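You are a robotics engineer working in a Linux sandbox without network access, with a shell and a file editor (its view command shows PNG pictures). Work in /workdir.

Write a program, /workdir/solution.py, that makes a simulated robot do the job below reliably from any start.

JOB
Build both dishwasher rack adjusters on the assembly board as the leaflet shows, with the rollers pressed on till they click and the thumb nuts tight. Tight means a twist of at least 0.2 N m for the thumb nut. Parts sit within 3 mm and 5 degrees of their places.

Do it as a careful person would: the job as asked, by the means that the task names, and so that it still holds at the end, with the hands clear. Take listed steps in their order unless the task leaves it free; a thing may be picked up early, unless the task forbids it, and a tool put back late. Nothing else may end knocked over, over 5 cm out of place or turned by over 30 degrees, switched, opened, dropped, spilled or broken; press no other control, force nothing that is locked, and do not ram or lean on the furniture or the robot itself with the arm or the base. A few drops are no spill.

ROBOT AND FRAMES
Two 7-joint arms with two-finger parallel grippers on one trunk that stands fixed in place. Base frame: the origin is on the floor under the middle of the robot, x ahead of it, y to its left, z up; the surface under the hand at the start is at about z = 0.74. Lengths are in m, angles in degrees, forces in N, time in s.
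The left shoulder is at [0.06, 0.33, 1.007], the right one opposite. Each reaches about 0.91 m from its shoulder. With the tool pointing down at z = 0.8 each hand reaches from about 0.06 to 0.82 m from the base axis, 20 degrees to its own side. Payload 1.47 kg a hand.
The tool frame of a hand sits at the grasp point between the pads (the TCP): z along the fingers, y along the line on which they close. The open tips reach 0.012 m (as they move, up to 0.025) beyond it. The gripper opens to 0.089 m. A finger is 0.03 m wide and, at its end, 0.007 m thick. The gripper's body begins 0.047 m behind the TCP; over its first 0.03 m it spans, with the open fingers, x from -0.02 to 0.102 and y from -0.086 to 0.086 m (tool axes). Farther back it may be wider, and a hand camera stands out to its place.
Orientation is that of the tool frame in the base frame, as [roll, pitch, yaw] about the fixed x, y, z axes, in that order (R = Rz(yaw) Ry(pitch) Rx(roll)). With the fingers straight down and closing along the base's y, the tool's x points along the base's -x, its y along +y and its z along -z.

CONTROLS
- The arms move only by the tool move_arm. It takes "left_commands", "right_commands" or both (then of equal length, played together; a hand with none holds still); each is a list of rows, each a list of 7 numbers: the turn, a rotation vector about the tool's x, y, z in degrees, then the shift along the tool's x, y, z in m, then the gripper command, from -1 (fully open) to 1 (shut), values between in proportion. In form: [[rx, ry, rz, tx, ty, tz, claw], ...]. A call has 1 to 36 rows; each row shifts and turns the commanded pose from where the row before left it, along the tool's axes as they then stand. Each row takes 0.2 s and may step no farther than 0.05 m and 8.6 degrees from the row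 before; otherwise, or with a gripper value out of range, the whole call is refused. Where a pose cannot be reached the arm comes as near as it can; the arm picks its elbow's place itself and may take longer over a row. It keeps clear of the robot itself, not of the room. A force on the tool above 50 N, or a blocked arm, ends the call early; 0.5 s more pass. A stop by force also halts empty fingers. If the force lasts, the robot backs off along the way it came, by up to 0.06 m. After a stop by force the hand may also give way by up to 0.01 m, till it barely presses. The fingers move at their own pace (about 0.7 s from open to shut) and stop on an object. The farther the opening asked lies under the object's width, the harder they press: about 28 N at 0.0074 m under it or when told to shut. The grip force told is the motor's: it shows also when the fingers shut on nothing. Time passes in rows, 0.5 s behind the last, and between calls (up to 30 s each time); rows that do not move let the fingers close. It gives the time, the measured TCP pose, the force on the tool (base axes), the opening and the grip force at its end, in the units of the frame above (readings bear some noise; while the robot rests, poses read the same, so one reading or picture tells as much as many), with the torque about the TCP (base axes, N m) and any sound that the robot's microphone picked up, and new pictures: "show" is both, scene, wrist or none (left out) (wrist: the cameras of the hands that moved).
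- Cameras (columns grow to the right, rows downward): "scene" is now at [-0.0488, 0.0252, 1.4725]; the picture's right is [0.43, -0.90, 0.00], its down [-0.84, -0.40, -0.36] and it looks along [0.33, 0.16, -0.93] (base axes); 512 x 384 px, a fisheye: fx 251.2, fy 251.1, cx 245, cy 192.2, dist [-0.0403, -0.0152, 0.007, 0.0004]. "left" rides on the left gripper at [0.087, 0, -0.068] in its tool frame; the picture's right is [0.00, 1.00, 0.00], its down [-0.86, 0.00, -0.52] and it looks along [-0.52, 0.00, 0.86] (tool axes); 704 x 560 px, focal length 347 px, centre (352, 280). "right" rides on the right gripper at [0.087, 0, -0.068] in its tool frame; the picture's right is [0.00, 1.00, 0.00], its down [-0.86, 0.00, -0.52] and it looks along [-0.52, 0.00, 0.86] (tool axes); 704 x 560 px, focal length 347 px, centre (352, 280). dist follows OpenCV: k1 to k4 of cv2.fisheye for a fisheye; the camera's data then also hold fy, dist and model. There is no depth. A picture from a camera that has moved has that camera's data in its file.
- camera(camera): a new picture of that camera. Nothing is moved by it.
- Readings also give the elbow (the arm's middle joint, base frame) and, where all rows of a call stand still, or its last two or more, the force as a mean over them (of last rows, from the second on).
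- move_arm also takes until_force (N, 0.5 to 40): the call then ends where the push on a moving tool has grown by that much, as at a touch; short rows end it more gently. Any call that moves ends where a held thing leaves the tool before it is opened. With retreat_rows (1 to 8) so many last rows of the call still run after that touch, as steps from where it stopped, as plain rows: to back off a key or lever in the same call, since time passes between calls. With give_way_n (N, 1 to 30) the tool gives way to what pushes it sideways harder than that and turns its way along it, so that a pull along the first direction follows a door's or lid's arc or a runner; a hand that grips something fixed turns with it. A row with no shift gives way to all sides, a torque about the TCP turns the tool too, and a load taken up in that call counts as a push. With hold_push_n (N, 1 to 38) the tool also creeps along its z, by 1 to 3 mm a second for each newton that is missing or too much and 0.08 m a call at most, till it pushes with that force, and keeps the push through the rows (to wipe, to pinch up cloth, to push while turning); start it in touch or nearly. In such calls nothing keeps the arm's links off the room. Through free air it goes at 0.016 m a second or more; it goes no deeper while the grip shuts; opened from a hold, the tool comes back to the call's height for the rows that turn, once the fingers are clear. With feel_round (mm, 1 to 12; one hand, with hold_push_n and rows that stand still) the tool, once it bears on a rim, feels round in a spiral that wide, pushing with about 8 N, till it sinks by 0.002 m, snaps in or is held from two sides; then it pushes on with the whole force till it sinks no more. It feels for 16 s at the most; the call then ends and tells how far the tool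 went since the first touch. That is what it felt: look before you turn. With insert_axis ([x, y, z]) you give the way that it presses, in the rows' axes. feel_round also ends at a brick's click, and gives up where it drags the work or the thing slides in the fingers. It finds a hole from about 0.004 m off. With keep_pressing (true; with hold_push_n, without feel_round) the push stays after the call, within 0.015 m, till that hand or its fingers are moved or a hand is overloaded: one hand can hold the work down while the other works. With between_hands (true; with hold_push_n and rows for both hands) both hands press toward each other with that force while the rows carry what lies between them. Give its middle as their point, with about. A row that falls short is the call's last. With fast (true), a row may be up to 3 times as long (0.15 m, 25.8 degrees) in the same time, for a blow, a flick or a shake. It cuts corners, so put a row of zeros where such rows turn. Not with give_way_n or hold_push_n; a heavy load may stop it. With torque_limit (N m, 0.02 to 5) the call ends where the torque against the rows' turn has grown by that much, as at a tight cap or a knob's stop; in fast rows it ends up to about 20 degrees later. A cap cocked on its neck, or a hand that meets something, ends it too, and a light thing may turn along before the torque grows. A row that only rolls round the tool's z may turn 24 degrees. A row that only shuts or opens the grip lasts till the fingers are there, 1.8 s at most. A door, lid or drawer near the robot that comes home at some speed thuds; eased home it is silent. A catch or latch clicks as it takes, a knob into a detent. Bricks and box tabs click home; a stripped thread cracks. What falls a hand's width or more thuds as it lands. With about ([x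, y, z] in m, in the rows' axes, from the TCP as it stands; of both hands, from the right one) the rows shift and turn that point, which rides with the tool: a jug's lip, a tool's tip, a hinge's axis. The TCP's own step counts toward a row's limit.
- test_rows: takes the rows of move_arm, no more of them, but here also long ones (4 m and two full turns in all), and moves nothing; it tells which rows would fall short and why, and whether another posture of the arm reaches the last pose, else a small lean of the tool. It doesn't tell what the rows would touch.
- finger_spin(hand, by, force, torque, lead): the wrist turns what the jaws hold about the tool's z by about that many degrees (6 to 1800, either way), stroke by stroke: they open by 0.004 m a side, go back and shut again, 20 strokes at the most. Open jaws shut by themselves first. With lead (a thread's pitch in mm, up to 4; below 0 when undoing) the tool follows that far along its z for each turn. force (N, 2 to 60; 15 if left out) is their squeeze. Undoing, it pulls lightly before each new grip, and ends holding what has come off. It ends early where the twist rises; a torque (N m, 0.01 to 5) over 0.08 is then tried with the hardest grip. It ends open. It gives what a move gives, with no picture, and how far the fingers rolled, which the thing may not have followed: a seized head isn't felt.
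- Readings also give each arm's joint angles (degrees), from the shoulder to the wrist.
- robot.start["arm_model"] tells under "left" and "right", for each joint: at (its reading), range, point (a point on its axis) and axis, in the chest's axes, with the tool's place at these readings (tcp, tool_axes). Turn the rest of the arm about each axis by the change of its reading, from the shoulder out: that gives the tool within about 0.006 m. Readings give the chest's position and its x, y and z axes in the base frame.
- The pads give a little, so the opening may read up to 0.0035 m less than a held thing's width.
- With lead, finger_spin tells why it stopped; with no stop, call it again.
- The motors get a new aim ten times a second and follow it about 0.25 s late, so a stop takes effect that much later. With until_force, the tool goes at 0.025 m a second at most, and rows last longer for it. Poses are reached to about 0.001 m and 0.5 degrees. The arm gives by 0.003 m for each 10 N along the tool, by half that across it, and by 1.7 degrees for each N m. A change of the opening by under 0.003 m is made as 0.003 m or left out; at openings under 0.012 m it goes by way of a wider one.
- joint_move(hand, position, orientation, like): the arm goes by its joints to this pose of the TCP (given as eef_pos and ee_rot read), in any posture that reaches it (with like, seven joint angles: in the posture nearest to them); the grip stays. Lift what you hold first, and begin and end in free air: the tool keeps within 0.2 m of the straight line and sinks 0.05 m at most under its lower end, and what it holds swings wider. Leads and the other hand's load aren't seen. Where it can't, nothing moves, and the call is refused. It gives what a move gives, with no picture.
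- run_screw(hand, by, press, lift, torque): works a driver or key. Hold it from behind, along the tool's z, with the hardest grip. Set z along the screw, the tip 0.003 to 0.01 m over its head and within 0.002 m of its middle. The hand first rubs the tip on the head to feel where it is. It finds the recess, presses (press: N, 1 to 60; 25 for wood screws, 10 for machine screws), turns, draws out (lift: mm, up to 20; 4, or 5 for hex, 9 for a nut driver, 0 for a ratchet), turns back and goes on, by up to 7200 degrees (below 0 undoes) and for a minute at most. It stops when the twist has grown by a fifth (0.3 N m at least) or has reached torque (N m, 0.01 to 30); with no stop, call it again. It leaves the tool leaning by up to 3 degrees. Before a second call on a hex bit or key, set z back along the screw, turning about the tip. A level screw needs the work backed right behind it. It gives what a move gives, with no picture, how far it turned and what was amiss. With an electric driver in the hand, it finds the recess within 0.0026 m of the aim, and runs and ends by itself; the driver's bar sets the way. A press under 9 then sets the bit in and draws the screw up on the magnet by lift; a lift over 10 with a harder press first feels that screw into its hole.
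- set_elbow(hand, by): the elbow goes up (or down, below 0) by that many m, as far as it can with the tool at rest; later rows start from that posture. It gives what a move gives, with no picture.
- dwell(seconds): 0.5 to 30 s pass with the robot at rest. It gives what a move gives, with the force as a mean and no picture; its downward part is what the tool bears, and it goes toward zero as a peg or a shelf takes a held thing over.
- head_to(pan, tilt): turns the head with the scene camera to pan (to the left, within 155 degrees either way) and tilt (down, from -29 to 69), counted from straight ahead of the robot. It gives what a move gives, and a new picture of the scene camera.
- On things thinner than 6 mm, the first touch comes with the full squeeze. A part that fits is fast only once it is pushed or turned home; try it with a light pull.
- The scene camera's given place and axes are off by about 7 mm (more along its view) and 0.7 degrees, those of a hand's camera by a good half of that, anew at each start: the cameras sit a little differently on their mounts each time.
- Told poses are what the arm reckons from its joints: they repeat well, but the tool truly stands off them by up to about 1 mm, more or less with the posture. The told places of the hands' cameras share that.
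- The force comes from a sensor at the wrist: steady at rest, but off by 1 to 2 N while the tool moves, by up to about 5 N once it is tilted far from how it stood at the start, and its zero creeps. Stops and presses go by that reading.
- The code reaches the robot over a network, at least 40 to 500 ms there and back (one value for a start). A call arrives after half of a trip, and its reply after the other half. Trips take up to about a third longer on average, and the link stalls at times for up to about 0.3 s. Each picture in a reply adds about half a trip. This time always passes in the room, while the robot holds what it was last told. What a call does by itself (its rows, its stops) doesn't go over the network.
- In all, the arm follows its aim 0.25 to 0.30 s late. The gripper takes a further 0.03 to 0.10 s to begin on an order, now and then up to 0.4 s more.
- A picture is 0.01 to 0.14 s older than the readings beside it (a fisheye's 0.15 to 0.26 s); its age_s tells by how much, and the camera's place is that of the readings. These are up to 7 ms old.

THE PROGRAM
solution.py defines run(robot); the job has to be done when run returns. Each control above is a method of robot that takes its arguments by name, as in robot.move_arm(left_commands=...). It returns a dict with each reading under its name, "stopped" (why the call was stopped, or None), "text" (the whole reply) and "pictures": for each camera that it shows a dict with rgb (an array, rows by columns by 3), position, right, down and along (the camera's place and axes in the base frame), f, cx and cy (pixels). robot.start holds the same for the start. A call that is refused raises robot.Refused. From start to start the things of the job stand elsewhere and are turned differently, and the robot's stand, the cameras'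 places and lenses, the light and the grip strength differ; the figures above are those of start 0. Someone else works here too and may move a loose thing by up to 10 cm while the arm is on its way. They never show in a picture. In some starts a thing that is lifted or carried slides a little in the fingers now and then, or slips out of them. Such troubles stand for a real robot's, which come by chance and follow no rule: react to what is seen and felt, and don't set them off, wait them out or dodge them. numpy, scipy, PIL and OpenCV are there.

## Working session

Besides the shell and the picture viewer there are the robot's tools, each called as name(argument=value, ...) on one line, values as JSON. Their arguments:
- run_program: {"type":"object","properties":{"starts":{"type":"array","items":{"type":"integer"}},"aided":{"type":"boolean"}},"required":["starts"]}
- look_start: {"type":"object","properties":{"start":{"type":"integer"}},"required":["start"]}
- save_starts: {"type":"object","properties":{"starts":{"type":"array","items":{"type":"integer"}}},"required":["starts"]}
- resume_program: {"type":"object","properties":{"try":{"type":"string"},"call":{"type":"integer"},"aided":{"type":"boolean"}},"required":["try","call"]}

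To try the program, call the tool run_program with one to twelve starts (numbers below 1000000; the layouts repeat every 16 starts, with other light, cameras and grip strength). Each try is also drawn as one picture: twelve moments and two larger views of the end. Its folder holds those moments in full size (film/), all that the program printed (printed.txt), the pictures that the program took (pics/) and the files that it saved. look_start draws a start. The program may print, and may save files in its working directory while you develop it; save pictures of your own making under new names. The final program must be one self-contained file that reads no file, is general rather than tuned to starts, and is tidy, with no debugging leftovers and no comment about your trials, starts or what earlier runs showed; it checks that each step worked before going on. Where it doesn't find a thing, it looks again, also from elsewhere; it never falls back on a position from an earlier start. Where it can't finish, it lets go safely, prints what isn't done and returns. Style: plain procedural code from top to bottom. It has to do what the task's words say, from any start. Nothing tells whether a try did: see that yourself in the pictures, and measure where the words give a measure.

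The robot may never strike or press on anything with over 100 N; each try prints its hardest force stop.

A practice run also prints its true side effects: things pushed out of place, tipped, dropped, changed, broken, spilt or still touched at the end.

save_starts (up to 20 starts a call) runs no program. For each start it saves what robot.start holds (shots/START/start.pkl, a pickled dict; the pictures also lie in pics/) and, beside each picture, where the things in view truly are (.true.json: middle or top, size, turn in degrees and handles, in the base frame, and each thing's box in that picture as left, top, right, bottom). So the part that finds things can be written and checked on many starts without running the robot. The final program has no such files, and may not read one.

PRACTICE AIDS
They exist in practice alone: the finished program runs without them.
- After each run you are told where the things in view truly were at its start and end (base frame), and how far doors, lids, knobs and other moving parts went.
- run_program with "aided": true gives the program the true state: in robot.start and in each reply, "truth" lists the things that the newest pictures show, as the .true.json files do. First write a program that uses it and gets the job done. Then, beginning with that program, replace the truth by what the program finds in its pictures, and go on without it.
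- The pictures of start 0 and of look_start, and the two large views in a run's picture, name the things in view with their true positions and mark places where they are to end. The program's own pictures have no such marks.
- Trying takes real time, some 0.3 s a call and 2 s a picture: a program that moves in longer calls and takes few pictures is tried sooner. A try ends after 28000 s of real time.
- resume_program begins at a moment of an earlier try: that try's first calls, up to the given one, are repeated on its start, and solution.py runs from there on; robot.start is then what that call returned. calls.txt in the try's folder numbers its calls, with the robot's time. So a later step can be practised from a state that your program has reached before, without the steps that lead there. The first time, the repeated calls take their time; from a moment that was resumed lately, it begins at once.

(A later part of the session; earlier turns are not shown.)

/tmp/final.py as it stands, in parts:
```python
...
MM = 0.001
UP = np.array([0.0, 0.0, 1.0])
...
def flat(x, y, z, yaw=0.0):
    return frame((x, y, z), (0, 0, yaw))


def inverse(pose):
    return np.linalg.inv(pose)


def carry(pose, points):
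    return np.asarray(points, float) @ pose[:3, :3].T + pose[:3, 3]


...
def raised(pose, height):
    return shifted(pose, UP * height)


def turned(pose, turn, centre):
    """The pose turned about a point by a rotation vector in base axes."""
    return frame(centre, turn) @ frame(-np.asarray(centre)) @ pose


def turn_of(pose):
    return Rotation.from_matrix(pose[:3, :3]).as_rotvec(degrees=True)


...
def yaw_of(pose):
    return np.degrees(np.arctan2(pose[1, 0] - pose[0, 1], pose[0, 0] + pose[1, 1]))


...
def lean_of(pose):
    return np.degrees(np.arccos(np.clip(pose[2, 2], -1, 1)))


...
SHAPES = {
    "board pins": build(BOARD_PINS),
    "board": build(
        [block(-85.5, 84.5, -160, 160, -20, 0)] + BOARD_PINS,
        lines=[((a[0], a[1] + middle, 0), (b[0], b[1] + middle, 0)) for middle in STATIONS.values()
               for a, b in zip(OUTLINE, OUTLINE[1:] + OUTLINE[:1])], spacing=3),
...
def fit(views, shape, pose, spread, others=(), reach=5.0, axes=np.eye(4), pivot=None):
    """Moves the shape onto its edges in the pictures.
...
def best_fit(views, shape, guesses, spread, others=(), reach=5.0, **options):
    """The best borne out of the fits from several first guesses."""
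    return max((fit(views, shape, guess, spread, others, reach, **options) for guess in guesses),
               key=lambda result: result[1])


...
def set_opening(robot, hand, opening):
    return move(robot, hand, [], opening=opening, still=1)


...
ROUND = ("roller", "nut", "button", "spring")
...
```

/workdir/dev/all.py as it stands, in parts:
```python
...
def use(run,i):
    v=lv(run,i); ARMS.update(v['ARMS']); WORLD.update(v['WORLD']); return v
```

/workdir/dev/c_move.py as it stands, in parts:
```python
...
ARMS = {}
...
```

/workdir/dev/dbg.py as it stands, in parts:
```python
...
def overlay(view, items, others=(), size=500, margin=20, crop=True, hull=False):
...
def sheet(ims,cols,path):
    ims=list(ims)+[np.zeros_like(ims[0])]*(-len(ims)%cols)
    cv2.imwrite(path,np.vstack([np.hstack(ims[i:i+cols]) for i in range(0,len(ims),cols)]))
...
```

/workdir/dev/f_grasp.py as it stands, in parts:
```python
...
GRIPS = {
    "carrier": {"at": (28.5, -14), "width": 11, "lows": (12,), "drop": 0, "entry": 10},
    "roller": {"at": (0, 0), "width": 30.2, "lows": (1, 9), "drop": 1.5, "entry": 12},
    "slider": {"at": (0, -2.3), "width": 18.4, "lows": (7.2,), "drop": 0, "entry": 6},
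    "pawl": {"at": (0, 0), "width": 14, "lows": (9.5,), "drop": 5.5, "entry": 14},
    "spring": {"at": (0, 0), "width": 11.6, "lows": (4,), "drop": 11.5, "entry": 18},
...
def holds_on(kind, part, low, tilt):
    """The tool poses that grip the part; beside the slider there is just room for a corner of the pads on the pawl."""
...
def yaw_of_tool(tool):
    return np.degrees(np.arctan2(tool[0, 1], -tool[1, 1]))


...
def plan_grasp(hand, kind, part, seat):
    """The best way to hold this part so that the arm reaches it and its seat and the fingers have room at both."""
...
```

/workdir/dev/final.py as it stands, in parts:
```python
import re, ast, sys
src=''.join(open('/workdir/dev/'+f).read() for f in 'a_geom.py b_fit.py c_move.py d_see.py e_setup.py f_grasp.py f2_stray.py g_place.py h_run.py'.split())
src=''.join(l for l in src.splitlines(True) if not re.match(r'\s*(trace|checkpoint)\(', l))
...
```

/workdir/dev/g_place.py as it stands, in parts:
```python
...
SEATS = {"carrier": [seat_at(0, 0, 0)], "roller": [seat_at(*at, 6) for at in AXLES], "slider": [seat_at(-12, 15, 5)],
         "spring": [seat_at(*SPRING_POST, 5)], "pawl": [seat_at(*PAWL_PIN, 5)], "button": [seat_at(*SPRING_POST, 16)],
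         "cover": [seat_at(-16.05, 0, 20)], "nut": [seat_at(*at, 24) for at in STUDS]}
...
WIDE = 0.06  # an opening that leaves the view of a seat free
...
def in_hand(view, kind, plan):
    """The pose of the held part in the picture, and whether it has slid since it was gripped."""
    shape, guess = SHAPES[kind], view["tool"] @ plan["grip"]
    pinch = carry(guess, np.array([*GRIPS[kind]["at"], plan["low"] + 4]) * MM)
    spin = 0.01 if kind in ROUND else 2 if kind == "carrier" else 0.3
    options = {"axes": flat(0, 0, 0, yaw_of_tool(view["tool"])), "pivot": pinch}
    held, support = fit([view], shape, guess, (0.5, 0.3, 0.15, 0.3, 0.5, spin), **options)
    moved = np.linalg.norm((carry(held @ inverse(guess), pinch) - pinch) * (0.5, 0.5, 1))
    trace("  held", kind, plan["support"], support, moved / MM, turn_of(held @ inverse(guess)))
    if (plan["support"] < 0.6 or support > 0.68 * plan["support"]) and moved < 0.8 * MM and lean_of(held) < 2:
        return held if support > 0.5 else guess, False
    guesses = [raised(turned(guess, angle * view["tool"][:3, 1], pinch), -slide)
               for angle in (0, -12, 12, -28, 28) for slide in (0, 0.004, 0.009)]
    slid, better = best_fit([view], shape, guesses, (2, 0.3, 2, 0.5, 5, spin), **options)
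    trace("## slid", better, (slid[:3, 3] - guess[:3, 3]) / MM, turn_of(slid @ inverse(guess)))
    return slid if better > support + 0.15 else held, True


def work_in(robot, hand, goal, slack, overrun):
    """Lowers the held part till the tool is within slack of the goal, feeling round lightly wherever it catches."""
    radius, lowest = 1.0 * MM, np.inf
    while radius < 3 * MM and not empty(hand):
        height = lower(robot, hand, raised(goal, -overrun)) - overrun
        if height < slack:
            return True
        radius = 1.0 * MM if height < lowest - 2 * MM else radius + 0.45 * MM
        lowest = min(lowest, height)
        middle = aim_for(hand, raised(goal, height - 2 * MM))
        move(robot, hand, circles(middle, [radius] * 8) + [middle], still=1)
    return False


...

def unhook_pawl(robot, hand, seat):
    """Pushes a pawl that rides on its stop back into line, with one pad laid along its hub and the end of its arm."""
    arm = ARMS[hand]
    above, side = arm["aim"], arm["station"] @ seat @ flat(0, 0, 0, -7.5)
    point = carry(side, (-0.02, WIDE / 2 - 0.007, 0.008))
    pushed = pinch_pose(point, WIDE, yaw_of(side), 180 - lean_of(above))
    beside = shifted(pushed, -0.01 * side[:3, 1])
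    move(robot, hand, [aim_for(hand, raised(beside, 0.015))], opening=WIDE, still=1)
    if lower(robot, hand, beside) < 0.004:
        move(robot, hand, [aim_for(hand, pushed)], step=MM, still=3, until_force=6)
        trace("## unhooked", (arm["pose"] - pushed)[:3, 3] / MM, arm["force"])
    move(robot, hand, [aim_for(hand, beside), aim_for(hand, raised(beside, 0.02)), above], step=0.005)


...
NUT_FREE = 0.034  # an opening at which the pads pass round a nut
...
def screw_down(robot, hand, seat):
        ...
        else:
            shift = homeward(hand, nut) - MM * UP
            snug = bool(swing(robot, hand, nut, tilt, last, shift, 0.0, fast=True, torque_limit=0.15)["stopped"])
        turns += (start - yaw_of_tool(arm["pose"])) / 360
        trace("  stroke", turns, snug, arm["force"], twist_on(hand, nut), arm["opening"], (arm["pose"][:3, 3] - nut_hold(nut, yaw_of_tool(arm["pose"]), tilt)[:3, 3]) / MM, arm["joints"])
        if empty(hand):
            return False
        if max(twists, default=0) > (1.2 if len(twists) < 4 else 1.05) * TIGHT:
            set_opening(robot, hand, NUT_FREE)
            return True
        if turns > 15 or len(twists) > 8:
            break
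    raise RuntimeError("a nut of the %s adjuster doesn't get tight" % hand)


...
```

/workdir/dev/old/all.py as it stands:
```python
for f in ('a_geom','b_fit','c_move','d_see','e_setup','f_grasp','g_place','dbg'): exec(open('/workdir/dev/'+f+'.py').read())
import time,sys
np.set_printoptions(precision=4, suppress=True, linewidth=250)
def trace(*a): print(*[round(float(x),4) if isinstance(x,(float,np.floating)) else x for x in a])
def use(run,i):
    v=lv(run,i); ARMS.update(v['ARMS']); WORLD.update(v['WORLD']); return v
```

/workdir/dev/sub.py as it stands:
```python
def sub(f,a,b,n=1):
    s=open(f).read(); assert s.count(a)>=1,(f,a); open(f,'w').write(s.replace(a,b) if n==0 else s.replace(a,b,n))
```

```bash
cd /workdir/runs; sed -n '/begin left pawl/,/begin left button/p' 032_start80/trace.txt | grep -v "candidate\|  board\|steer" | cut -c1-170 | sed -n '1,40p'; echo; sed -n '/begin left pawl/,/begin left button/p' 032_start90/trace.txt | grep -v "candidate\|  board" | cut -c1-170 | sed -n '1,18p'; echo;  sed -n '/begin left button/,/begin left nut/p' 032_start91/trace.txt | grep -v "candidate" | cut -c1-170 | sed -n '1,50p'
```

```text
376s c222 p46 === begin left pawl
376s c222 p46 plan pawl 2.319 False 9.5 10 -5.795 -5.646 0.024 0.02
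381s c225 p47 gone pawl 0
381s c225 p47 ## restock pawl
385s c228 p48 examining [0.7749 0.3156 0.7610]
402s c237 p51 examined pawl 3 1.618 [0.7754 0.3183 0.7530] [0.7842 0.3134 0.7449] 0.479 -15.27
402s c237 p51 plan pawl 2.433 False 9.5 10 -21.27 -5.646 0.024 0.02
402s c237 p51 plan pawl 2.433 False 9.5 10 -21.27 -5.646 0.024 0.02
410s c240 p52 seen pawl [-0.05 0.21 0.00] -0.1871
414s c243 p52 lower False [-0.54 0.21 0.12] [0.10 -0.10 -0.20] []
415s c244 p52 shut 0.0139 26.8 [0.13 -0.11 -0.06] [-24.0, 69.9, 50.1, 57.9, -49.3, 61.1, -2.2]
415s c245 p53 gripped 0.541 [-1.00 -1.90 0.00] [0.0012 -0.0013 -0.8201]
422s c248 p53 hauled pawl 0.0136 [0.24 -0.20 -0.45]
422s c249 p54   held pawl 0.541 0.5603 0.1307 [0.01 -0.03 0.01]
422s c249 p54   station 0.8629 0.8679 [-0.02 0.03 -0.01] [-0.49 -0.02 -0.13] 0.529
425s c251 p54 lower True [0.18 -0.21 8.62] [0.10 0.00 0.40] []
432s c254 p54 lower True [-0.82 -0.01 0.52] [0.00 0.10 0.70] []
433s c255 p54 down pawl [-0.62 -0.01 6.02] [-0.19 0.19 0.52]
437s c259 p55   station 0.8163 0.8498 [-0.02 0.05 -0.03] [0.20 -0.48 0.04] 1.016
437s c259 p55 placed pawl 0.9391 0.697 [-0.61 -0.38 4.81] [-6.61 1.62 5.88]
444s c261 p55 lower False [-0.39 -0.22 0.26] [0.30 0.40 -0.30] []
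447s c262 p55 ## unhooked [-0.35 -0.35 0.56] [0.15 0.07 -0.27]
452s c265 p56   station 0.8274 0.8623 [-0.03 0.05 -0.02] [0.03 -0.10 0.09] 1.008
452s c265 p56 placed pawl 0.9246 0.7103 [-0.66 -0.40 4.83] [-6.98 1.62 5.91]
458s c267 p56 lower False [-0.30 -0.80 0.56] [-0.20 0.00 0.00] []
461s c268 p56 ## unhooked [-0.5514 -0.5311 0.7595] [-0.03 -0.20 0.07]
466s c271 p57   station 0.8173 0.8498 [-0.03 0.06 -0.01] [0.00 -0.05 0.17] 1.016
466s c271 p57 placed pawl 0.8985 0.6935 [-0.69 -0.39 4.85] [-6.88 1.71 5.86]
471s c273 p57 lower False [-0.59 -0.07 0.26] [0.30 -0.20 0.00] []
475s c274 p57 ## unhooked [-0.05 -0.40 0.26] [0.24 -0.05 -0.05]
480s c277 p58   station 0.8263 0.8512 [-0.02 0.04 0.00] [0.02 -0.04 0.16] 1.023
480s c277 p58 placed pawl 0.9239 0.7057 [-0.67 -0.40 4.91] [-6.78 1.67 5.74]
485s c279 p58 lower False [-0.1433 -0.4203 0.8598] [0.20 0.00 0.30] []
489s c280 p58 ## unhooked [-0.1989 -0.6533 0.7598] [0.17 -0.25 -0.17]
494s c283 p59   station 0.8301 0.8542 [-0.01 0.05 0.00] [0.04 -0.06 0.21] 1.006
494s c283 p59 placed pawl 0.9543 0.7229 [-0.74 -0.41 4.89] [-6.78 1.67 5.76]
499s c285 p59 lower False [-0.09 0.09 0.46] [0.00 0.00 0.00] []
502s c286 p59 ## unhooked [-0.35 -0.85 0.66] [-0.06 -0.19 -0.01]
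507s c289 p60   station 0.8301 0.8581 [-0.02 0.06 -0.01] [0.01 -0.06 0.08] 1.035
507s c289 p60 placed pawl 0.9137 0.6955 [-0.64 -0.38 4.84] [-6.94 1.62 5.88]

359s c220 p46 === begin left pawl
359s c220 p46 plan pawl 2.322 False 9.5 10 -7.825 -6.051 0.024 0.02
363s c223 p47 seen pawl [-0.07 0.18 0.00] 0.006279
366s c225 p47   steer [0.16 0.37 0.10] [-0.20 0.03 0.15]
367s c226 p47 lower False [0.14 -0.27 -0.50] [0.20 1.60 0.10] []
368s c227 p47 shut 0.014 27.4 [0.36 1.59 0.04] [-34.5, 55.9, 41.5, 81.0, -42.2, 48.4, 9.0]
368s c228 p48 gripped 0.7597 [0.06 0.92 -0.00] [-0.0027 -0.0044 0.7409]
374s c231 p48 hauled pawl 0.0132 [0.35 1.33 -0.69]
374s c232 p49   held pawl 0.7597 0.5906 0.06393 [-0.01 -0.15 0.07]
374s c232 p49   station 0.7758 0.7335 [-0.04 0.04 0.02] [-0.35 -0.08 0.10] 0.03952
376s c233 p49   steer [-0.43 0.52 -0.06] [-0.08 0.14 -0.13]
378s c234 p49 lower True [-0.07 -0.12 7.26] [-0.10 1.60 -0.10] []
383s c237 p49 lower True [-0.1738 0.2767 0.7582] [0.50 1.40 0.90] []
384s c238 p49 down pawl [-0.17 0.28 6.26] [0.36 1.32 0.59]
388s c242 p50   station 0.8039 0.8926 [-0.08 0.17 -0.13] [0.46 -0.11 -0.16] 0.1522
388s c242 p50 placed pawl 0.9461 0.8094 [-0.47 -0.38 4.63] [-6.72 2.16 11.56]
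393s c244 p50 lower False [-0.08 0.28 -0.22] [0.40 1.40 -0.20] []
396s c245 p50 ## unhooked [-0.10 0.36 -0.22] [-0.01 1.61 -0.08]

526s c278 p57 === begin left button
526s c278 p57 plan button 2.969e-34 False 5 10 -1.218e-15 -1.218e-15 0.0252 0.0192
532s c281 p58 seen button [1.60 -0.11 0.00] -2.055e-10
536s c283 p58   steer [-0.94 -0.21 -0.66] [-0.30 -0.20 -0.05]
537s c284 p58   steer [0.16 -0.11 -0.66] [-0.30 -0.20 -0.05]
540s c285 p58 lower False [-0.26 -0.29 0.16] [-0.40 -0.10 -0.20] []
541s c286 p58 shut 0.0149 25.2 [-0.30 0.03 -0.17] [-125.1, -39.1, 139.6, 110.7, 38.8, 33.5, -8.4]
541s c287 p59 gripped 0.5714 [-0.22 0.08 0.00] [0.00 0.00 0.00]
548s c290 p59 hauled button 0.0149 [-0.35 0.13 -0.22]
548s c291 p60   held button 0.5714 0.4819 0.02813 [0.00 0.02 -0.00]
548s c291 p60   board 0.8645 [-0.4506 -0.0156 0.9104] 0.07481
548s c291 p60   station 0.7036 0.8444 [0.01 -0.05 0.09] [0.5552 -0.0093 0.9238] -1.591
550s c292 p60   steer [-0.70 -0.08 0.10] [-0.00 -0.00 0.04]
552s c293 p60 lower True [0.00 -0.32 6.00] [-0.50 0.00 0.00] []
558s c296 p60 lower False [-0.10 -0.02 0.20] [-3.00 -0.60 0.30] []
558s c296 p60 down button [-0.0978 -0.0243 -0.7990] [-3.00 -0.60 0.30]
563s c300 p61   board 0.9514 [0.09 -0.04 1.05] -0.04686
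563s c300 p61   station 0.7213 0.8279 [0.00 -0.06 0.11] [-0.0673 0.0073 0.9313] -1.539
563s c300 p61 placed button 0.6486 0.9988 [-0.17 0.06 -0.03] [-0.31 0.49 0.00]
563s c300 p61 === begin left cover
563s c300 p61 plan cover 0.4242 False 5.5 15 -0.2867 -1.502 0.0216 0.0236
569s c303 p62 seen cover [0.02 -1.25 0.00] 0.2884
572s c305 p62   steer [-0.35 0.73 -0.68] [-0.29 0.20 0.22]
573s c306 p62   steer [-0.35 0.73 -0.58] [-0.29 0.20 0.22]
576s c307 p62 lower False [0.15 0.07 0.38] [-0.40 0.10 0.10] []
577s c308 p62 shut 0.0121 24.6 [-0.8000 -0.0500 0.7400] [-131.8, -28.8, 140.5, 127.3, 44.5, 20.6, -26.0]
577s c309 p63 gripped 0.6982 [-0.19 -0.09 0.02] [-0.01 -0.01 0.40]
585s c312 p63 hauled cover 0.0124 [-0.44 6.26 1.21]
585s c313 p64   held cover 0.6982 0.5 0.3149 [-0.05 0.02 0.25]
585s c313 p64   board 0.8127 [0.95 -4.76 1.06] -0.4062
585s c313 p64   station 0.7906 0.7879 [0.02 0.01 0.05] [0.02 -4.61 0.50] 1.548
587s c314 p64   steer [0.47 -0.80 -0.49] [-0.06 0.17 -0.21]
588s c315 p64   steer [-0.03 -1.10 -0.19] [0.23 -0.13 -0.13]
590s c316 p64   steer [-0.03 -0.90 -0.09] [0.04 -0.03 -0.08]
591s c317 p64 lower True [0.53 1.70 19.49] [-0.10 1.70 0.20] []
597s c320 p64 lower True [-0.97 -1.30 18.89] [-0.20 2.40 0.30] []
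602s c323 p64 lower True [-0.67 -1.50 18.49] [-0.60 1.90 0.20] []
608s c326 p64 lower True [-0.77 -1.60 18.19] [-0.40 1.80 0.70] []
613s c329 p64 lower True [-0.37 -0.90 17.99] [-0.60 1.50 0.50] []
619s c332 p64 lower True [-0.67 -2.10 16.99] [-0.30 1.50 0.40] []
625s c336 p65   held cover 0.6982 0.461 0.2073 [-0.14 -0.15 0.21]
625s c336 p65 ## slid 0.752 [-0.94 0.93 -4.47] [0.76 10.98 0.71]
625s c336 p65   board 0.4751 [0.56 0.40 0.52] -1.487
625s c336 p65   station 0.3139 0.4129 [0.00 -0.02 -0.01] [0.82 1.80 0.02] 0.05738
625s c336 p65 ## not in cover 0.0124 True
625s c336 p65 release cover 0.009058 25.66 25.66 -3.038e-15 [-60.00 10.00 4.64]
633s c339 p65 hauled cover 0.0121 [-0.2500 0.0800 -0.7700]
638s c341 p65 lower True [2.03 -2.17 8.70] [-0.50 0.20 -0.10] []
649s c347 p66   board 0.5131 [0.14 -4.97 0.46] 0.09034
649s c347 p66   station 0.315 0.3404 [0.01 -0.05 -0.01] [0.07 1.59 0.04] 1.537
```

```bash
cd /workdir/runs; grep -A22 "## c262 " 032_start80/replies.txt | grep -i "width\|## c"; cat ../dev/all.py; cat ../dev/dbg.py | head -45
```

```text
## c262 move_arm {'left_commands': 13, 'until_force': 6} 
left_grip_width: 0.0595
right_grip_width: 0.0
for f in ('a_geom','b_fit','c_move','d_see','e_setup','f_grasp','f2_stray','g_place','dbg'): exec(open('/workdir/dev/'+f+'.py').read())
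import time,sys
np.set_printoptions(precision=4, suppress=True, linewidth=250)
def trace(*a): print(*[round(float(x),4) if isinstance(x,(float,np.floating)) else x for x in a])
def use(run,i):
    v=lv(run,i); ARMS.update(v['ARMS']); WORLD.update(v['WORLD']); return v
import pickle
def load(p): return pickle.load(open(p,'rb'))
def mkview(pic, opening=0.0887, mount=None):
    cam=np.eye(4); cam[:3,:3]=Rotation.from_matrix(np.stack([pic['right'],pic['down'],pic['along']],1)).as_matrix(); cam[:3,3]=pic['position']
    if mount is None:
        mount=np.eye(4); mount[:3,:3]=Rotation.from_matrix(np.array([[0,1,0],[-.8556,0,-.5177],[-.5177,0,.8556]]).T).as_matrix(); mount[:3,3]=[0.0875,0,-0.068]
        mount=mount@frame([0.0009,0.0019,0.00265],[-.17,.04,.1])
    return dict(camera=cam,f=pic['f'],centre=np.array([pic['cx'],pic['cy']]),rgb=pic['rgb'],smooth=cv2.GaussianBlur(pic['rgb'].astype(np.float32),(0,0),0.7),tool=cam@inverse(mount),fingers=fingers(opening))
def overlay(view, items, others=(), size=500, margin=20, crop=True, hull=False):
    px=[visible_edges(view,s,p,others)[1] for s,p in items]
    allp=np.vstack(px) if px else np.zeros((0,2))
    if len(allp)==0 or not crop: c=view['centre'];h=352
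    else:
        c=(allp.min(0)+allp.max(0))/2;h=(allp.max(0)-allp.min(0)).max()/2+margin
    k=size/2/h
    M=np.array([[k,0,size/2-k*c[0]],[0,k,size/2-k*c[1]]])
    im=cv2.warpAffine(view['rgb'][:,:,::-1],M,(size,size),flags=cv2.INTER_CUBIC)
    for j,P in enumerate(px):
        for p in P@M[:,:2].T+M[:,2]: cv2.circle(im,(int(p[0]*16),int(p[1]*16)),16,[(255,0,255),(0,255,0),(0,255,255),(255,255,0)][j%4],-1,cv2.LINE_AA,4)
    if hull:
        for s in view['fingers']['solids']:
            P=project(view,carry(view['tool'],s['corners']))@M[:,:2].T+M[:,2]
            cv2.polylines(im,[cv2.convexHull(P.astype(np.int32))],True,(0,0,255),1)
    return im
def sheet(ims,cols,path):
    ims=list(ims)+[np.zeros_like(ims[0])]*(-len(ims)%cols)
    cv2.imwrite(path,np.vstack([np.hstack(ims[i:i+cols]) for i in range(0,len(ims),cols)]))
def lv(run,i):
    import glob
    d=load(sorted(glob.glob(f'/workdir/runs/{run}*'),key=len)[0]+f'/v{i:03d}.pkl')
    d['rgb']=cv2.imdecode(d['jpg'],1)[:504,:,::-1].copy(); d['smooth']=cv2.GaussianBlur(d['rgb'].astype(np.float32),(0,0),0.7); d['fingers']=fingers(d['opening']); d['hsv']=cv2.cvtColor(d['smooth']/255,cv2.COLOR_RGB2HSV)
    return d
def ex(run,i,kind,hand,show=True):
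    """re-runs examine on pictures i-2..i"""
    import __main__ as m
    WORLD.pop('examining',None); vs=[use(run,j) for j in (i-2,i-1,i)]
    it=iter(vs); m.look_at=lambda *a,**k: next(it)
    v=vs[0]; point=carry(v['camera'],(0,-0.15*.17,.17)); point=on_level(v,project(v,point),WORLD['desk']+.02)
    if 'examining' in WORLD: point=WORLD['examining']
    known=shapes_of(part for part in obstacles(hand) if part[0] in (kind,*LOOK_ALIKE.get(kind,())))
    known.append((SHAPES['board pins'],ARMS[hand]['board']))
    pose=examine(None,hand,kind,point,known)
    return vs,pose
```

```bash
cd /workdir/dev; cat > /tmp/pv.py <<'E'
exec(open('/workdir/dev/all.py').read())
import glob,re
trace=lambda *a:None
ims=[]
for d in sorted(glob.glob('/workdir/runs/032_*')):
    run=d.split('/')[-1]; L=open(d+'/trace.txt').read().split('\n'); hand=None
    for i,l in enumerate(L):
        if '=== begin' in l: hand=l.split()[5]
        if '  held pawl' in l:
            p=int(l.split()[2][1:]); v=use(run,p); g=use(run,p-1); v=use(run,p)
            land=[x for x in L[i:] if 'placed pawl' in x][0]; n=[float(x) for x in re.findall(r'-?\d+\.?\d*(?:e-?\d+)?',land.split('pawl')[1])]
            st=ARMS[hand]['station']@SEATS['pawl'][0]
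            plan=plan_grasp(hand,'pawl',st,st)
            tilt=round((180-lean_of(v['tool']))/5)*5
            grip=inverse(holds_on('pawl',st,9.5,tilt)[0])@st
            out=[]
            for view in (g,v):
                res=[]
                for a in (-8,-4,0,4,8):
                    guess=view['tool']@grip@flat(0,0,0,a)
                    s,sup=fit([view],SHAPES['pawl'],guess,(1,.5,.2,.3,.5,3),axes=flat(0,0,0,yaw_of_tool(view['tool'])),pivot=guess[:3,3])
                    res.append((sup,yaw_of(s)-yaw_of_tool(view['tool'])-6,s))
                b=max(res,key=lambda r:r[0]); out.append('%.2f %5.1f (%.1f)'%(b[0],b[1],res[2][1]))
                if run[-2:] in('80','90') and hand=='left': ims.append(overlay(view,[(SHAPES['pawl'],b[2])],size=400))
            print(run[-2:],hand[0],'|'.join(out),'sup',l.split()[5:7],'land',n[4],n[7])
sheet(ims,4,'/tmp/s.png')
E
python /tmp/pv.py
```

```text
80 l 0.51   4.1 (2.6)|0.63   7.2 (3.1) sup ['0.541', '0.5603'] land 4.81 5.88
80 r 0.69  -2.4 (-2.1)|0.71  -1.5 (-1.3) sup ['0.7226', '0.8052'] land 0.22 0.8667
81 l 0.70   1.6 (1.1)|0.83   1.4 (1.3) sup ['0.6933', '0.84'] land 0.01 0.98
81 r 0.76   2.9 (2.5)|0.86   2.6 (2.1) sup ['0.7342', '0.8333'] land 0.11 0.56
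82 l 0.73  -1.7 (-1.7)|0.74  -1.2 (-1.5) sup ['0.7403', '0.7692'] land 0.27 0.27
82 r 0.70   0.3 (0.3)|0.78   0.3 (0.8) sup ['0.6903', '0.7898'] land 0.12 1.72
83 l 0.75  -1.8 (1.0)|0.81   0.5 (0.7) sup ['0.6642', '0.7947'] land 0.04 -0.17
83 r 0.73  -1.1 (-1.1)|0.83  -1.4 (-0.6) sup ['0.7922', '0.8571'] land 0.21 2.29
84 l 0.56   1.3 (-1.9)|0.70  -0.1 (0.8) sup ['0.6291', '0.7961'] land 0.04 1.63
84 r 0.70   3.1 (1.9)|0.69   0.8 (0.8) sup ['0.6603', '0.7372'] land -0.24 1.11
85 l 0.61  -2.1 (0.0)|0.71  -1.1 (0.4) sup ['0.7464', '0.7926'] land -0.06 1.01
85 r 0.74   0.2 (0.2)|0.65  -0.3 (-0.3) sup ['0.7438', '0.641'] land 0.02 -0.27
86 l 0.74   0.2 (0.2)|0.77   1.5 (1.3) sup ['0.7688', '0.6708'] land -0.02 0.63
86 r 0.64  -0.2 (-1.0)|0.80  -1.1 (-0.9) sup ['0.6196', '0.7914'] land -0.06 0.9655
87 l 0.79  -2.4 (-2.4)|0.76  -1.1 (-0.7) sup ['0.7632', '0.8039'] land 0.06 1.03
87 r 0.65  -0.8 (-0.8)|0.78   3.5 (1.5) sup ['0.6497', '0.6987'] land 0.23 1.1
88 l 0.78  -1.2 (-1.2)|0.81  -0.9 (-0.1) sup ['0.7403', '0.7792'] land 0.04 4.31
88 r 0.72   2.9 (2.9)|0.71   1.6 (2.1) sup ['0.6133', '0.755'] land 0.16 2.82
89 l 0.71  -2.6 (-2.4)|0.77  -0.9 (-0.5) sup ['0.6859', '0.7613'] land -0.18 1.72
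89 r 0.59  -0.3 (-0.3)|0.65  -1.6 (-1.3) sup ['0.6312', '0.6541'] land -0.17 1.08
90 l 0.73   0.7 (0.2)|0.65  12.8 (0.9) sup ['0.7597', '0.5906'] land 4.63 11.56
90 r 0.72  -0.1 (-0.1)|0.75   0.5 (0.5) sup ['0.7261', '0.7358'] land 2.21 0.58
91 l 0.77   3.4 (2.8)|0.85   2.7 (2.7) sup ['0.7115', '0.8269'] land 1.32 2.14
91 r 0.73   2.5 (1.6)|0.79   2.0 (1.3) sup ['0.7616', '0.8344'] land 0.2 1.25
```

View /tmp/s.png

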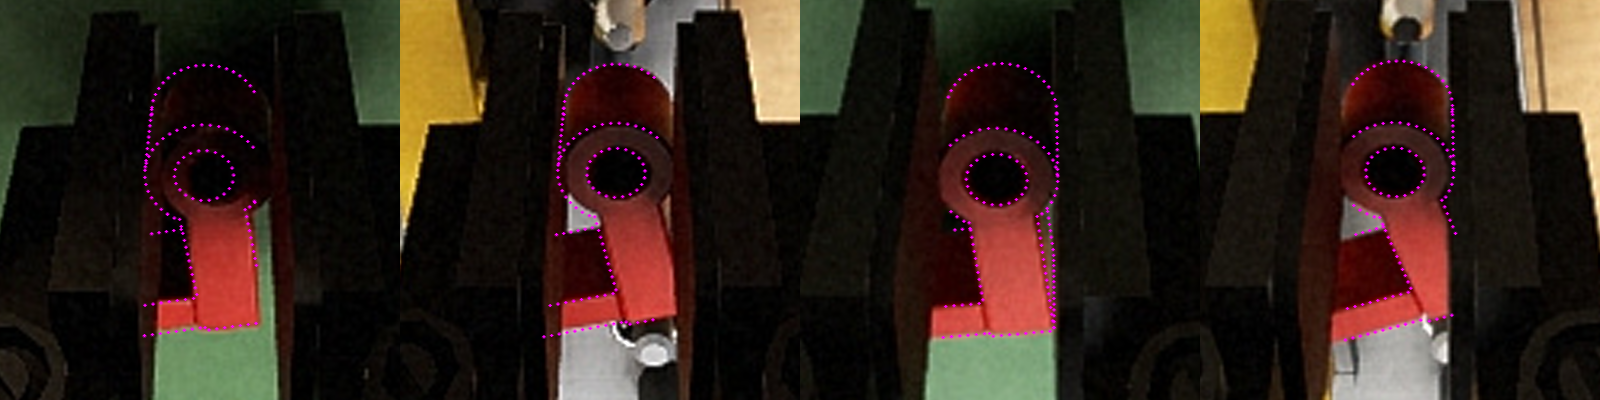

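```bash
cd /workdir/dev; python - <<'E'
from sub import sub
sub('g_place.py','''    held, support = fit([view], shape, guess, (0.5, 0.3, 0.15, 0.3, 0.5, spin), **options)
''','''    guesses = [turned(guess, UP * angle, pinch) for angle in ((0, -7, 7, -12, 12) if kind == "pawl" else (0,))]
    held, support = best_fit([view], shape, guesses, (0.5, 0.3, 0.15, 0.3, 0.5, spin), **options)
''')
sub('g_place.py','''    if (plan["support"] < 0.6 or support > 0.68 * plan["support"]) and moved < 0.8 * MM and lean_of(held) < 2:
''','''    spun = kind == "pawl" and abs(yaw_of(held @ inverse(guess))) > 4
    faded = plan["support"] >= 0.6 and support < 0.68 * plan["support"]
    if moved < 0.8 * MM and lean_of(held) < 2 and not (spun or faded):
''')
sub('g_place.py','''def unhook_pawl(robot, hand, seat):''','''def unhook_pawl(robot, hand, seat, overrun):''')
sub('g_place.py','''    point = carry(side, (-0.02, WIDE / 2 - 0.007, 0.008))''','''    point = carry(side, (-0.02, arm["opening"] / 2 - 0.007 + overrun / 2, 0.008))''')
sub('g_place.py','''step=MM, still=3, until_force=6)''','''step=MM, still=3, until_force=3)''')
sub('g_place.py','''            unhook_pawl(robot, hand, seat)
''','''            unhook_pawl(robot, hand, seat, overrun)
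''')
E
cat > /tmp/pv.py <<'E'
exec(open('/workdir/dev/all.py').read())
import glob,re
trace=lambda *a:None
for d in sorted(glob.glob('/workdir/runs/03[12]_*')+glob.glob('/workdir/runs/028_*')):
    run=d.split('/')[-1]; L=open(d+'/trace.txt').read().split('\n'); hand=None
    for i,l in enumerate(L):
        if '=== begin' in l: hand=l.split()[5]
        if '  held pawl' in l:
            p=int(l.split()[2][1:]); g=use(run,p-1); v=use(run,p)
            st=ARMS[hand]['station']@SEATS['pawl'][0]
            tilt=round((180-lean_of(v['tool']))/5)*5
            grip=inverse(holds_on('pawl',st,9.5,tilt)[0])@st
            s,sup=fit([g],SHAPES['pawl'],g['tool']@grip,(1,1,.1,.1,.1,1.5))
            plan=dict(grip=inverse(g['tool'])@s,support=sup,low=9.5)
            h,slid=in_hand(v,'pawl',plan)
            print(run[2:3],run[-2:],hand[0],'%.1f'%yaw_of(h@inverse(v['tool']@plan['grip'])),'SLID' if slid else '',end=' | ')
E
python /tmp/pv.py
```

```text
8 20 l -0.1  | 8 20 r -0.0  | 8 23 l -0.0  | 8 28 l 0.0  | 8 28 r 0.0  | 8 63 l 0.1  | 8 63 r -0.0  | 8 65 l -0.0  | 8 65 r 0.1  | 8 69 l -0.0  | 8 69 r 0.0  | 1 28 l 0.0  | 1 28 r 0.0  | 1 65 l -0.0  | 1 65 r 0.1  | 1 69 l -0.0  | 1 69 r -0.0  | 2 80 l 7.0 SLID | 2 80 r 0.0  | 2 81 l 0.0  | 2 81 r 0.0  | 2 82 l -0.0  | 2 82 r 0.1  | 2 83 l 0.0  | 2 83 r -0.1  | 2 84 l 0.0  | 2 84 r 0.0  | 2 85 l -0.0  | 2 85 r 0.0  | 2 86 l 0.1  | 2 86 r 0.0  | 2 87 l -0.0  | 2 87 r 0.0  | 2 88 l 0.0  | 2 88 r 0.0  | 2 89 l 0.1  | 2 89 r -0.1  | 2 90 l 12.0 SLID | 2 90 r 0.1  | 2 91 l 0.0  | 2 91 r 0.0  | 
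```

```bash
cd /workdir/dev; cat > /tmp/pv.py <<'E'
exec(open('/workdir/dev/all.py').read())
import glob,re,collections
trace=lambda *a:None
R=collections.defaultdict(list); t0=time.time(); n=0
for d in sorted(glob.glob('/workdir/runs/%s_*'%sys.argv[1])):
    run=d.split('/')[-1]; L=open(d+'/trace.txt').read().split('\n'); hand=None; gp=None
    for i,l in enumerate(L):
        w=l.split()
        if '=== begin' in l: hand=w[5]
        if len(w)>6 and w[3]=='plan' and len(w)>8: low=float(w[7])
        if len(w)>3 and w[3]=='gripped': gp=int(w[2][1:])
        if '  held ' in l and gp:
            kind=w[4]; p=int(w[2][1:]); g=use(run,gp); last=ARMS[hand]['last']; v=use(run,p); gp=None
            shape=SHAPES[kind]
            s,sup=fit([g],shape,last,(1.5,1.5,.1,.1,.1,.01 if kind in ROUND else 1.5))
            plan=dict(grip=inverse(g['tool'])@s,support=sup,low=low)
            h,flag=in_hand(v,kind,plan)
            guess=v['tool']@plan['grip']; pinch=carry(guess, np.array([*GRIPS[kind]["at"], low + 4]) * MM)
            spin = 0.01 if kind in ROUND else 2 if kind == "carrier" else 0.3
            options = {"axes": flat(0, 0, 0, yaw_of_tool(v["tool"])), "pivot": pinch}
            held,support=fit([v],shape,guess,(0.5, 0.3, 0.15, 0.3, 0.5, spin), **options)
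            guesses = [raised(turned(guess, angle * v["tool"][:3, 1], pinch), -slide) for angle in (0, -12, 12, -28, 28) for slide in (0, 0.004, 0.009)]
            t=time.process_time()
            slid, better = best_fit([v], shape, guesses, (2, 0.3, 2, 0.5, 5, spin), **options)
            t=time.process_time()-t
            far=np.linalg.norm(carry(slid,shape['corners'])-carry(held,shape['corners']),axis=1).max()/MM
            R[kind].append((round(better-support,2),round(far,1),flag,run[-2:],round(t,1)))
for k,r in R.items(): print(k,len(r),sorted(r,reverse=True)[:6])
E
python /tmp/pv.py 032 > /tmp/a.txt & python /tmp/pv.py 026 > /tmp/b.txt; wait; cat /tmp/a.txt /tmp/b.txt | sed 's/np.float64//g; s/np.True_/T/g; s/np.False_/F/g; s/False/F/g; s/True/T/g; s/[ ]//g; s/(\([-0-9.]*\))/\1/g'
```

```text
carrier24[(0.04,1.9,F,'81',0.6),(0.04,0.8,F,'85',0.8),(0.02,0.9,F,'83',0.8),(0.02,0.8,F,'87',0.7),(0.02,0.8,F,'87',0.5),(0.02,0.6,F,'80',0.7)]
roller48[(0.24,1.8,F,'83',0.3),(0.23,2.3,F,'89',0.3),(0.2,1.9,F,'85',0.3),(0.18,1.7,F,'81',0.3),(0.17,2.2,F,'88',0.3),(0.17,1.8,F,'87',0.3)]
slider25[(0.12,2.5,F,'83',0.3),(0.07,1.1,F,'88',0.3),(0.06,1.1,F,'87',0.2),(0.04,1.6,F,'83',0.2),(0.04,0.5,F,'83',0.3),(0.04,0.2,F,'82',0.3)]
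spring25[(0.28,5.4,T,'91',0.2),(0.2,5.7,F,'85',0.2),(0.14,4.9,F,'87',0.2),(0.13,1.1,F,'91',0.2),(0.12,5.1,F,'88',0.3),(0.12,4.7,F,'81',0.2)]
pawl24[(0.1,1.7,F,'87',0.3),(0.08,2.1,T,'85',0.3),(0.07,3.8,F,'84',0.3),(0.07,1.7,F,'89',0.2),(0.06,1.6,F,'80',0.3),(0.05,1.1,F,'82',0.3)]
button24[(0.23,7.7,F,'83',0.2),(0.22,3.5,F,'88',0.3),(0.22,3.5,F,'81',0.3),(0.19,4.5,F,'84',0.3),(0.18,8.2,F,'85',0.3),(0.16,7.8,F,'85',0.3)]
cover26[(0.44,5.1,T,'85',0.3),(0.28,15.8,F,'91',0.2),(0.08,1.5,F,'91',0.2),(0.06,0.8,F,'91',0.2),(0.05,1.1,F,'90',0.3),(0.05,0.8,F,'87',0.3)]
nut48[(0.32,12.1,F,'89',0.3),(0.28,3.8,F,'91',0.2),(0.24,4.4,F,'89',0.2),(0.24,3.0,F,'81',0.3),(0.21,2.8,F,'85',0.3),(0.2,3.2,F,'86',0.3)]
carrier24[(0.03,0.8,F,'72',0.8),(0.02,0.5,F,'51',0.7),(0.01,0.7,F,'65',0.7),(0.01,0.6,F,'69',0.8),(0.01,0.6,F,'69',0.7),(0.01,0.4,F,'64',0.8)]
roller48[(0.25,3.0,F,'61',0.3),(0.24,3.6,F,'68',0.2),(0.24,1.8,F,'69',0.2),(0.2,2.0,F,'68',0.3),(0.17,2.1,F,'71',0.3),(0.17,2.1,F,'70',0.3)]
slider25[(0.21,4.5,F,'51',0.2),(0.13,3.4,F,'61',0.3),(0.09,1.1,F,'70',0.3),(0.05,1.4,F,'51',0.3),(0.04,1.0,F,'64',0.3),(0.03,1.5,F,'69',0.3)]
spring24[(0.18,7.4,F,'69',0.2),(0.13,6.8,F,'51',0.2),(0.12,7.1,F,'61',0.3),(0.12,5.0,F,'64',0.2),(0.12,1.8,F,'70',0.2),(0.11,4.9,F,'72',0.2)]
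pawl24[(0.1,1.4,F,'71',0.3),(0.08,1.7,F,'68',0.2),(0.08,1.7,F,'64',0.3),(0.07,2.0,F,'65',0.2),(0.07,0.8,F,'69',0.3),(0.07,0.8,F,'65',0.3)]
button24[(0.25,3.4,F,'68',0.1),(0.2,2.7,F,'72',0.2),(0.19,2.7,F,'61',0.3),(0.16,2.5,F,'63',0.3),(0.15,13.4,F,'69',0.3),(0.15,2.6,F,'65',0.2)]
cover26[(0.33,5.6,T,'51',0.3),(0.14,0.6,F,'63',0.3),(0.08,0.8,F,'72',0.2),(0.07,0.4,F,'68',0.2),(0.06,0.3,F,'64',0.4),(0.04,1.7,F,'65',0.3)]
nut48[(0.2,3.6,F,'65',0.2),(0.2,2.6,F,'61',0.3),(0.19,3.1,F,'65',0.3),(0.18,3.3,F,'65',0.2),(0.18,2.6,F,'68',0.2),(0.17,3.0,F,'71',0.3)]
```

```bash
cd /workdir/dev; python - <<'E'
from sub import sub
s=open('g_place.py').read()
a=s.index('    spun = kind == "pawl"'); b=s.index('def work_in(')
s=s[:a]+'''    guesses = [raised(turned(guess, angle * view["tool"][:3, 1], pinch), -slide)
               for angle in (0, -12, 12, -28, 28) for slide in (0, 0.004, 0.009)]
    slid, better = best_fit([view], shape, guesses, (2, 0.3, 2, 0.5, 5, spin), **options)
    spun = kind == "pawl" and abs(yaw_of(held @ inverse(guess))) > 4
    faded = plan["support"] >= 0.6 and support < 0.68 * plan["support"]
    outdone = kind not in ROUND and better > support + 0.2
    if moved > 0.8 * MM or lean_of(held) > 2 or spun or faded or outdone:
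        trace("## slid", kind, better, spun, faded, outdone, (slid[:3, 3] - guess[:3, 3]) / MM, turn_of(slid @ inverse(guess)))
        return slid if better > support + 0.15 else held, True
    return held if support > 0.5 else guess, False


'''+s[b:]
open('g_place.py','w').write(s)
sub('g_place.py','''            set_opening(robot, hand, NUT_FREE)
            return True
''','''            print("A nut of the %s adjuster is tightened to %.2f N m." % (hand, max(twists)))
            set_opening(robot, hand, NUT_FREE)
            return True
''')
E
python final.py /workdir/solution.py; python -m py_compile /workdir/solution.py; rm -rf /workdir/__pycache__; mkdir -p old/v27; cp ?_*.py f2_stray.py ../solution.py old/v27/; grep -n "open(\|pickle\|truth\|trace\|print(" /workdir/solution.py; sed -n '/^def in_hand/,/^def work_in/p' /workdir/solution.py
```

```text
undefined set()
1747 lines
1599:            print("A nut of the %s adjuster is tightened to %.2f N m." % (hand, max(twists)))
1739:        print("Both adjusters are built.")
1741:        print("Stopped:", trouble)
1742:        print("Not done:", ", ".join("%s %s" % step[:2] for step in to_do))
1747:            print("The %s hand is not back at rest: %s" % (hand, trouble))
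def in_hand(view, kind, plan):
    """The pose of the held part in the picture, and whether it has slid since it was gripped."""
    shape, guess = SHAPES[kind], view["tool"] @ plan["grip"]
    pinch = carry(guess, np.array([*GRIPS[kind]["at"], plan["low"] + 4]) * MM)
    spin = 0.01 if kind in ROUND else 2 if kind == "carrier" else 0.3
    options = {"axes": flat(0, 0, 0, yaw_of_tool(view["tool"])), "pivot": pinch}
    guesses = [turned(guess, UP * angle, pinch) for angle in ((0, -7, 7, -12, 12) if kind == "pawl" else (0,))]
    held, support = best_fit([view], shape, guesses, (0.5, 0.3, 0.15, 0.3, 0.5, spin), **options)
    moved = np.linalg.norm((carry(held @ inverse(guess), pinch) - pinch) * (0.5, 0.5, 1))
    guesses = [raised(turned(guess, angle * view["tool"][:3, 1], pinch), -slide)
               for angle in (0, -12, 12, -28, 28) for slide in (0, 0.004, 0.009)]
    slid, better = best_fit([view], shape, guesses, (2, 0.3, 2, 0.5, 5, spin), **options)
    spun = kind == "pawl" and abs(yaw_of(held @ inverse(guess))) > 4
    faded = plan["support"] >= 0.6 and support < 0.68 * plan["support"]
    outdone = kind not in ROUND and better > support + 0.2
    if moved > 0.8 * MM or lean_of(held) > 2 or spun or faded or outdone:
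        return slid if better > support + 0.15 else held, True
    return held if support > 0.5 else guess, False


def work_in(robot, hand, goal, slack, overrun):
```

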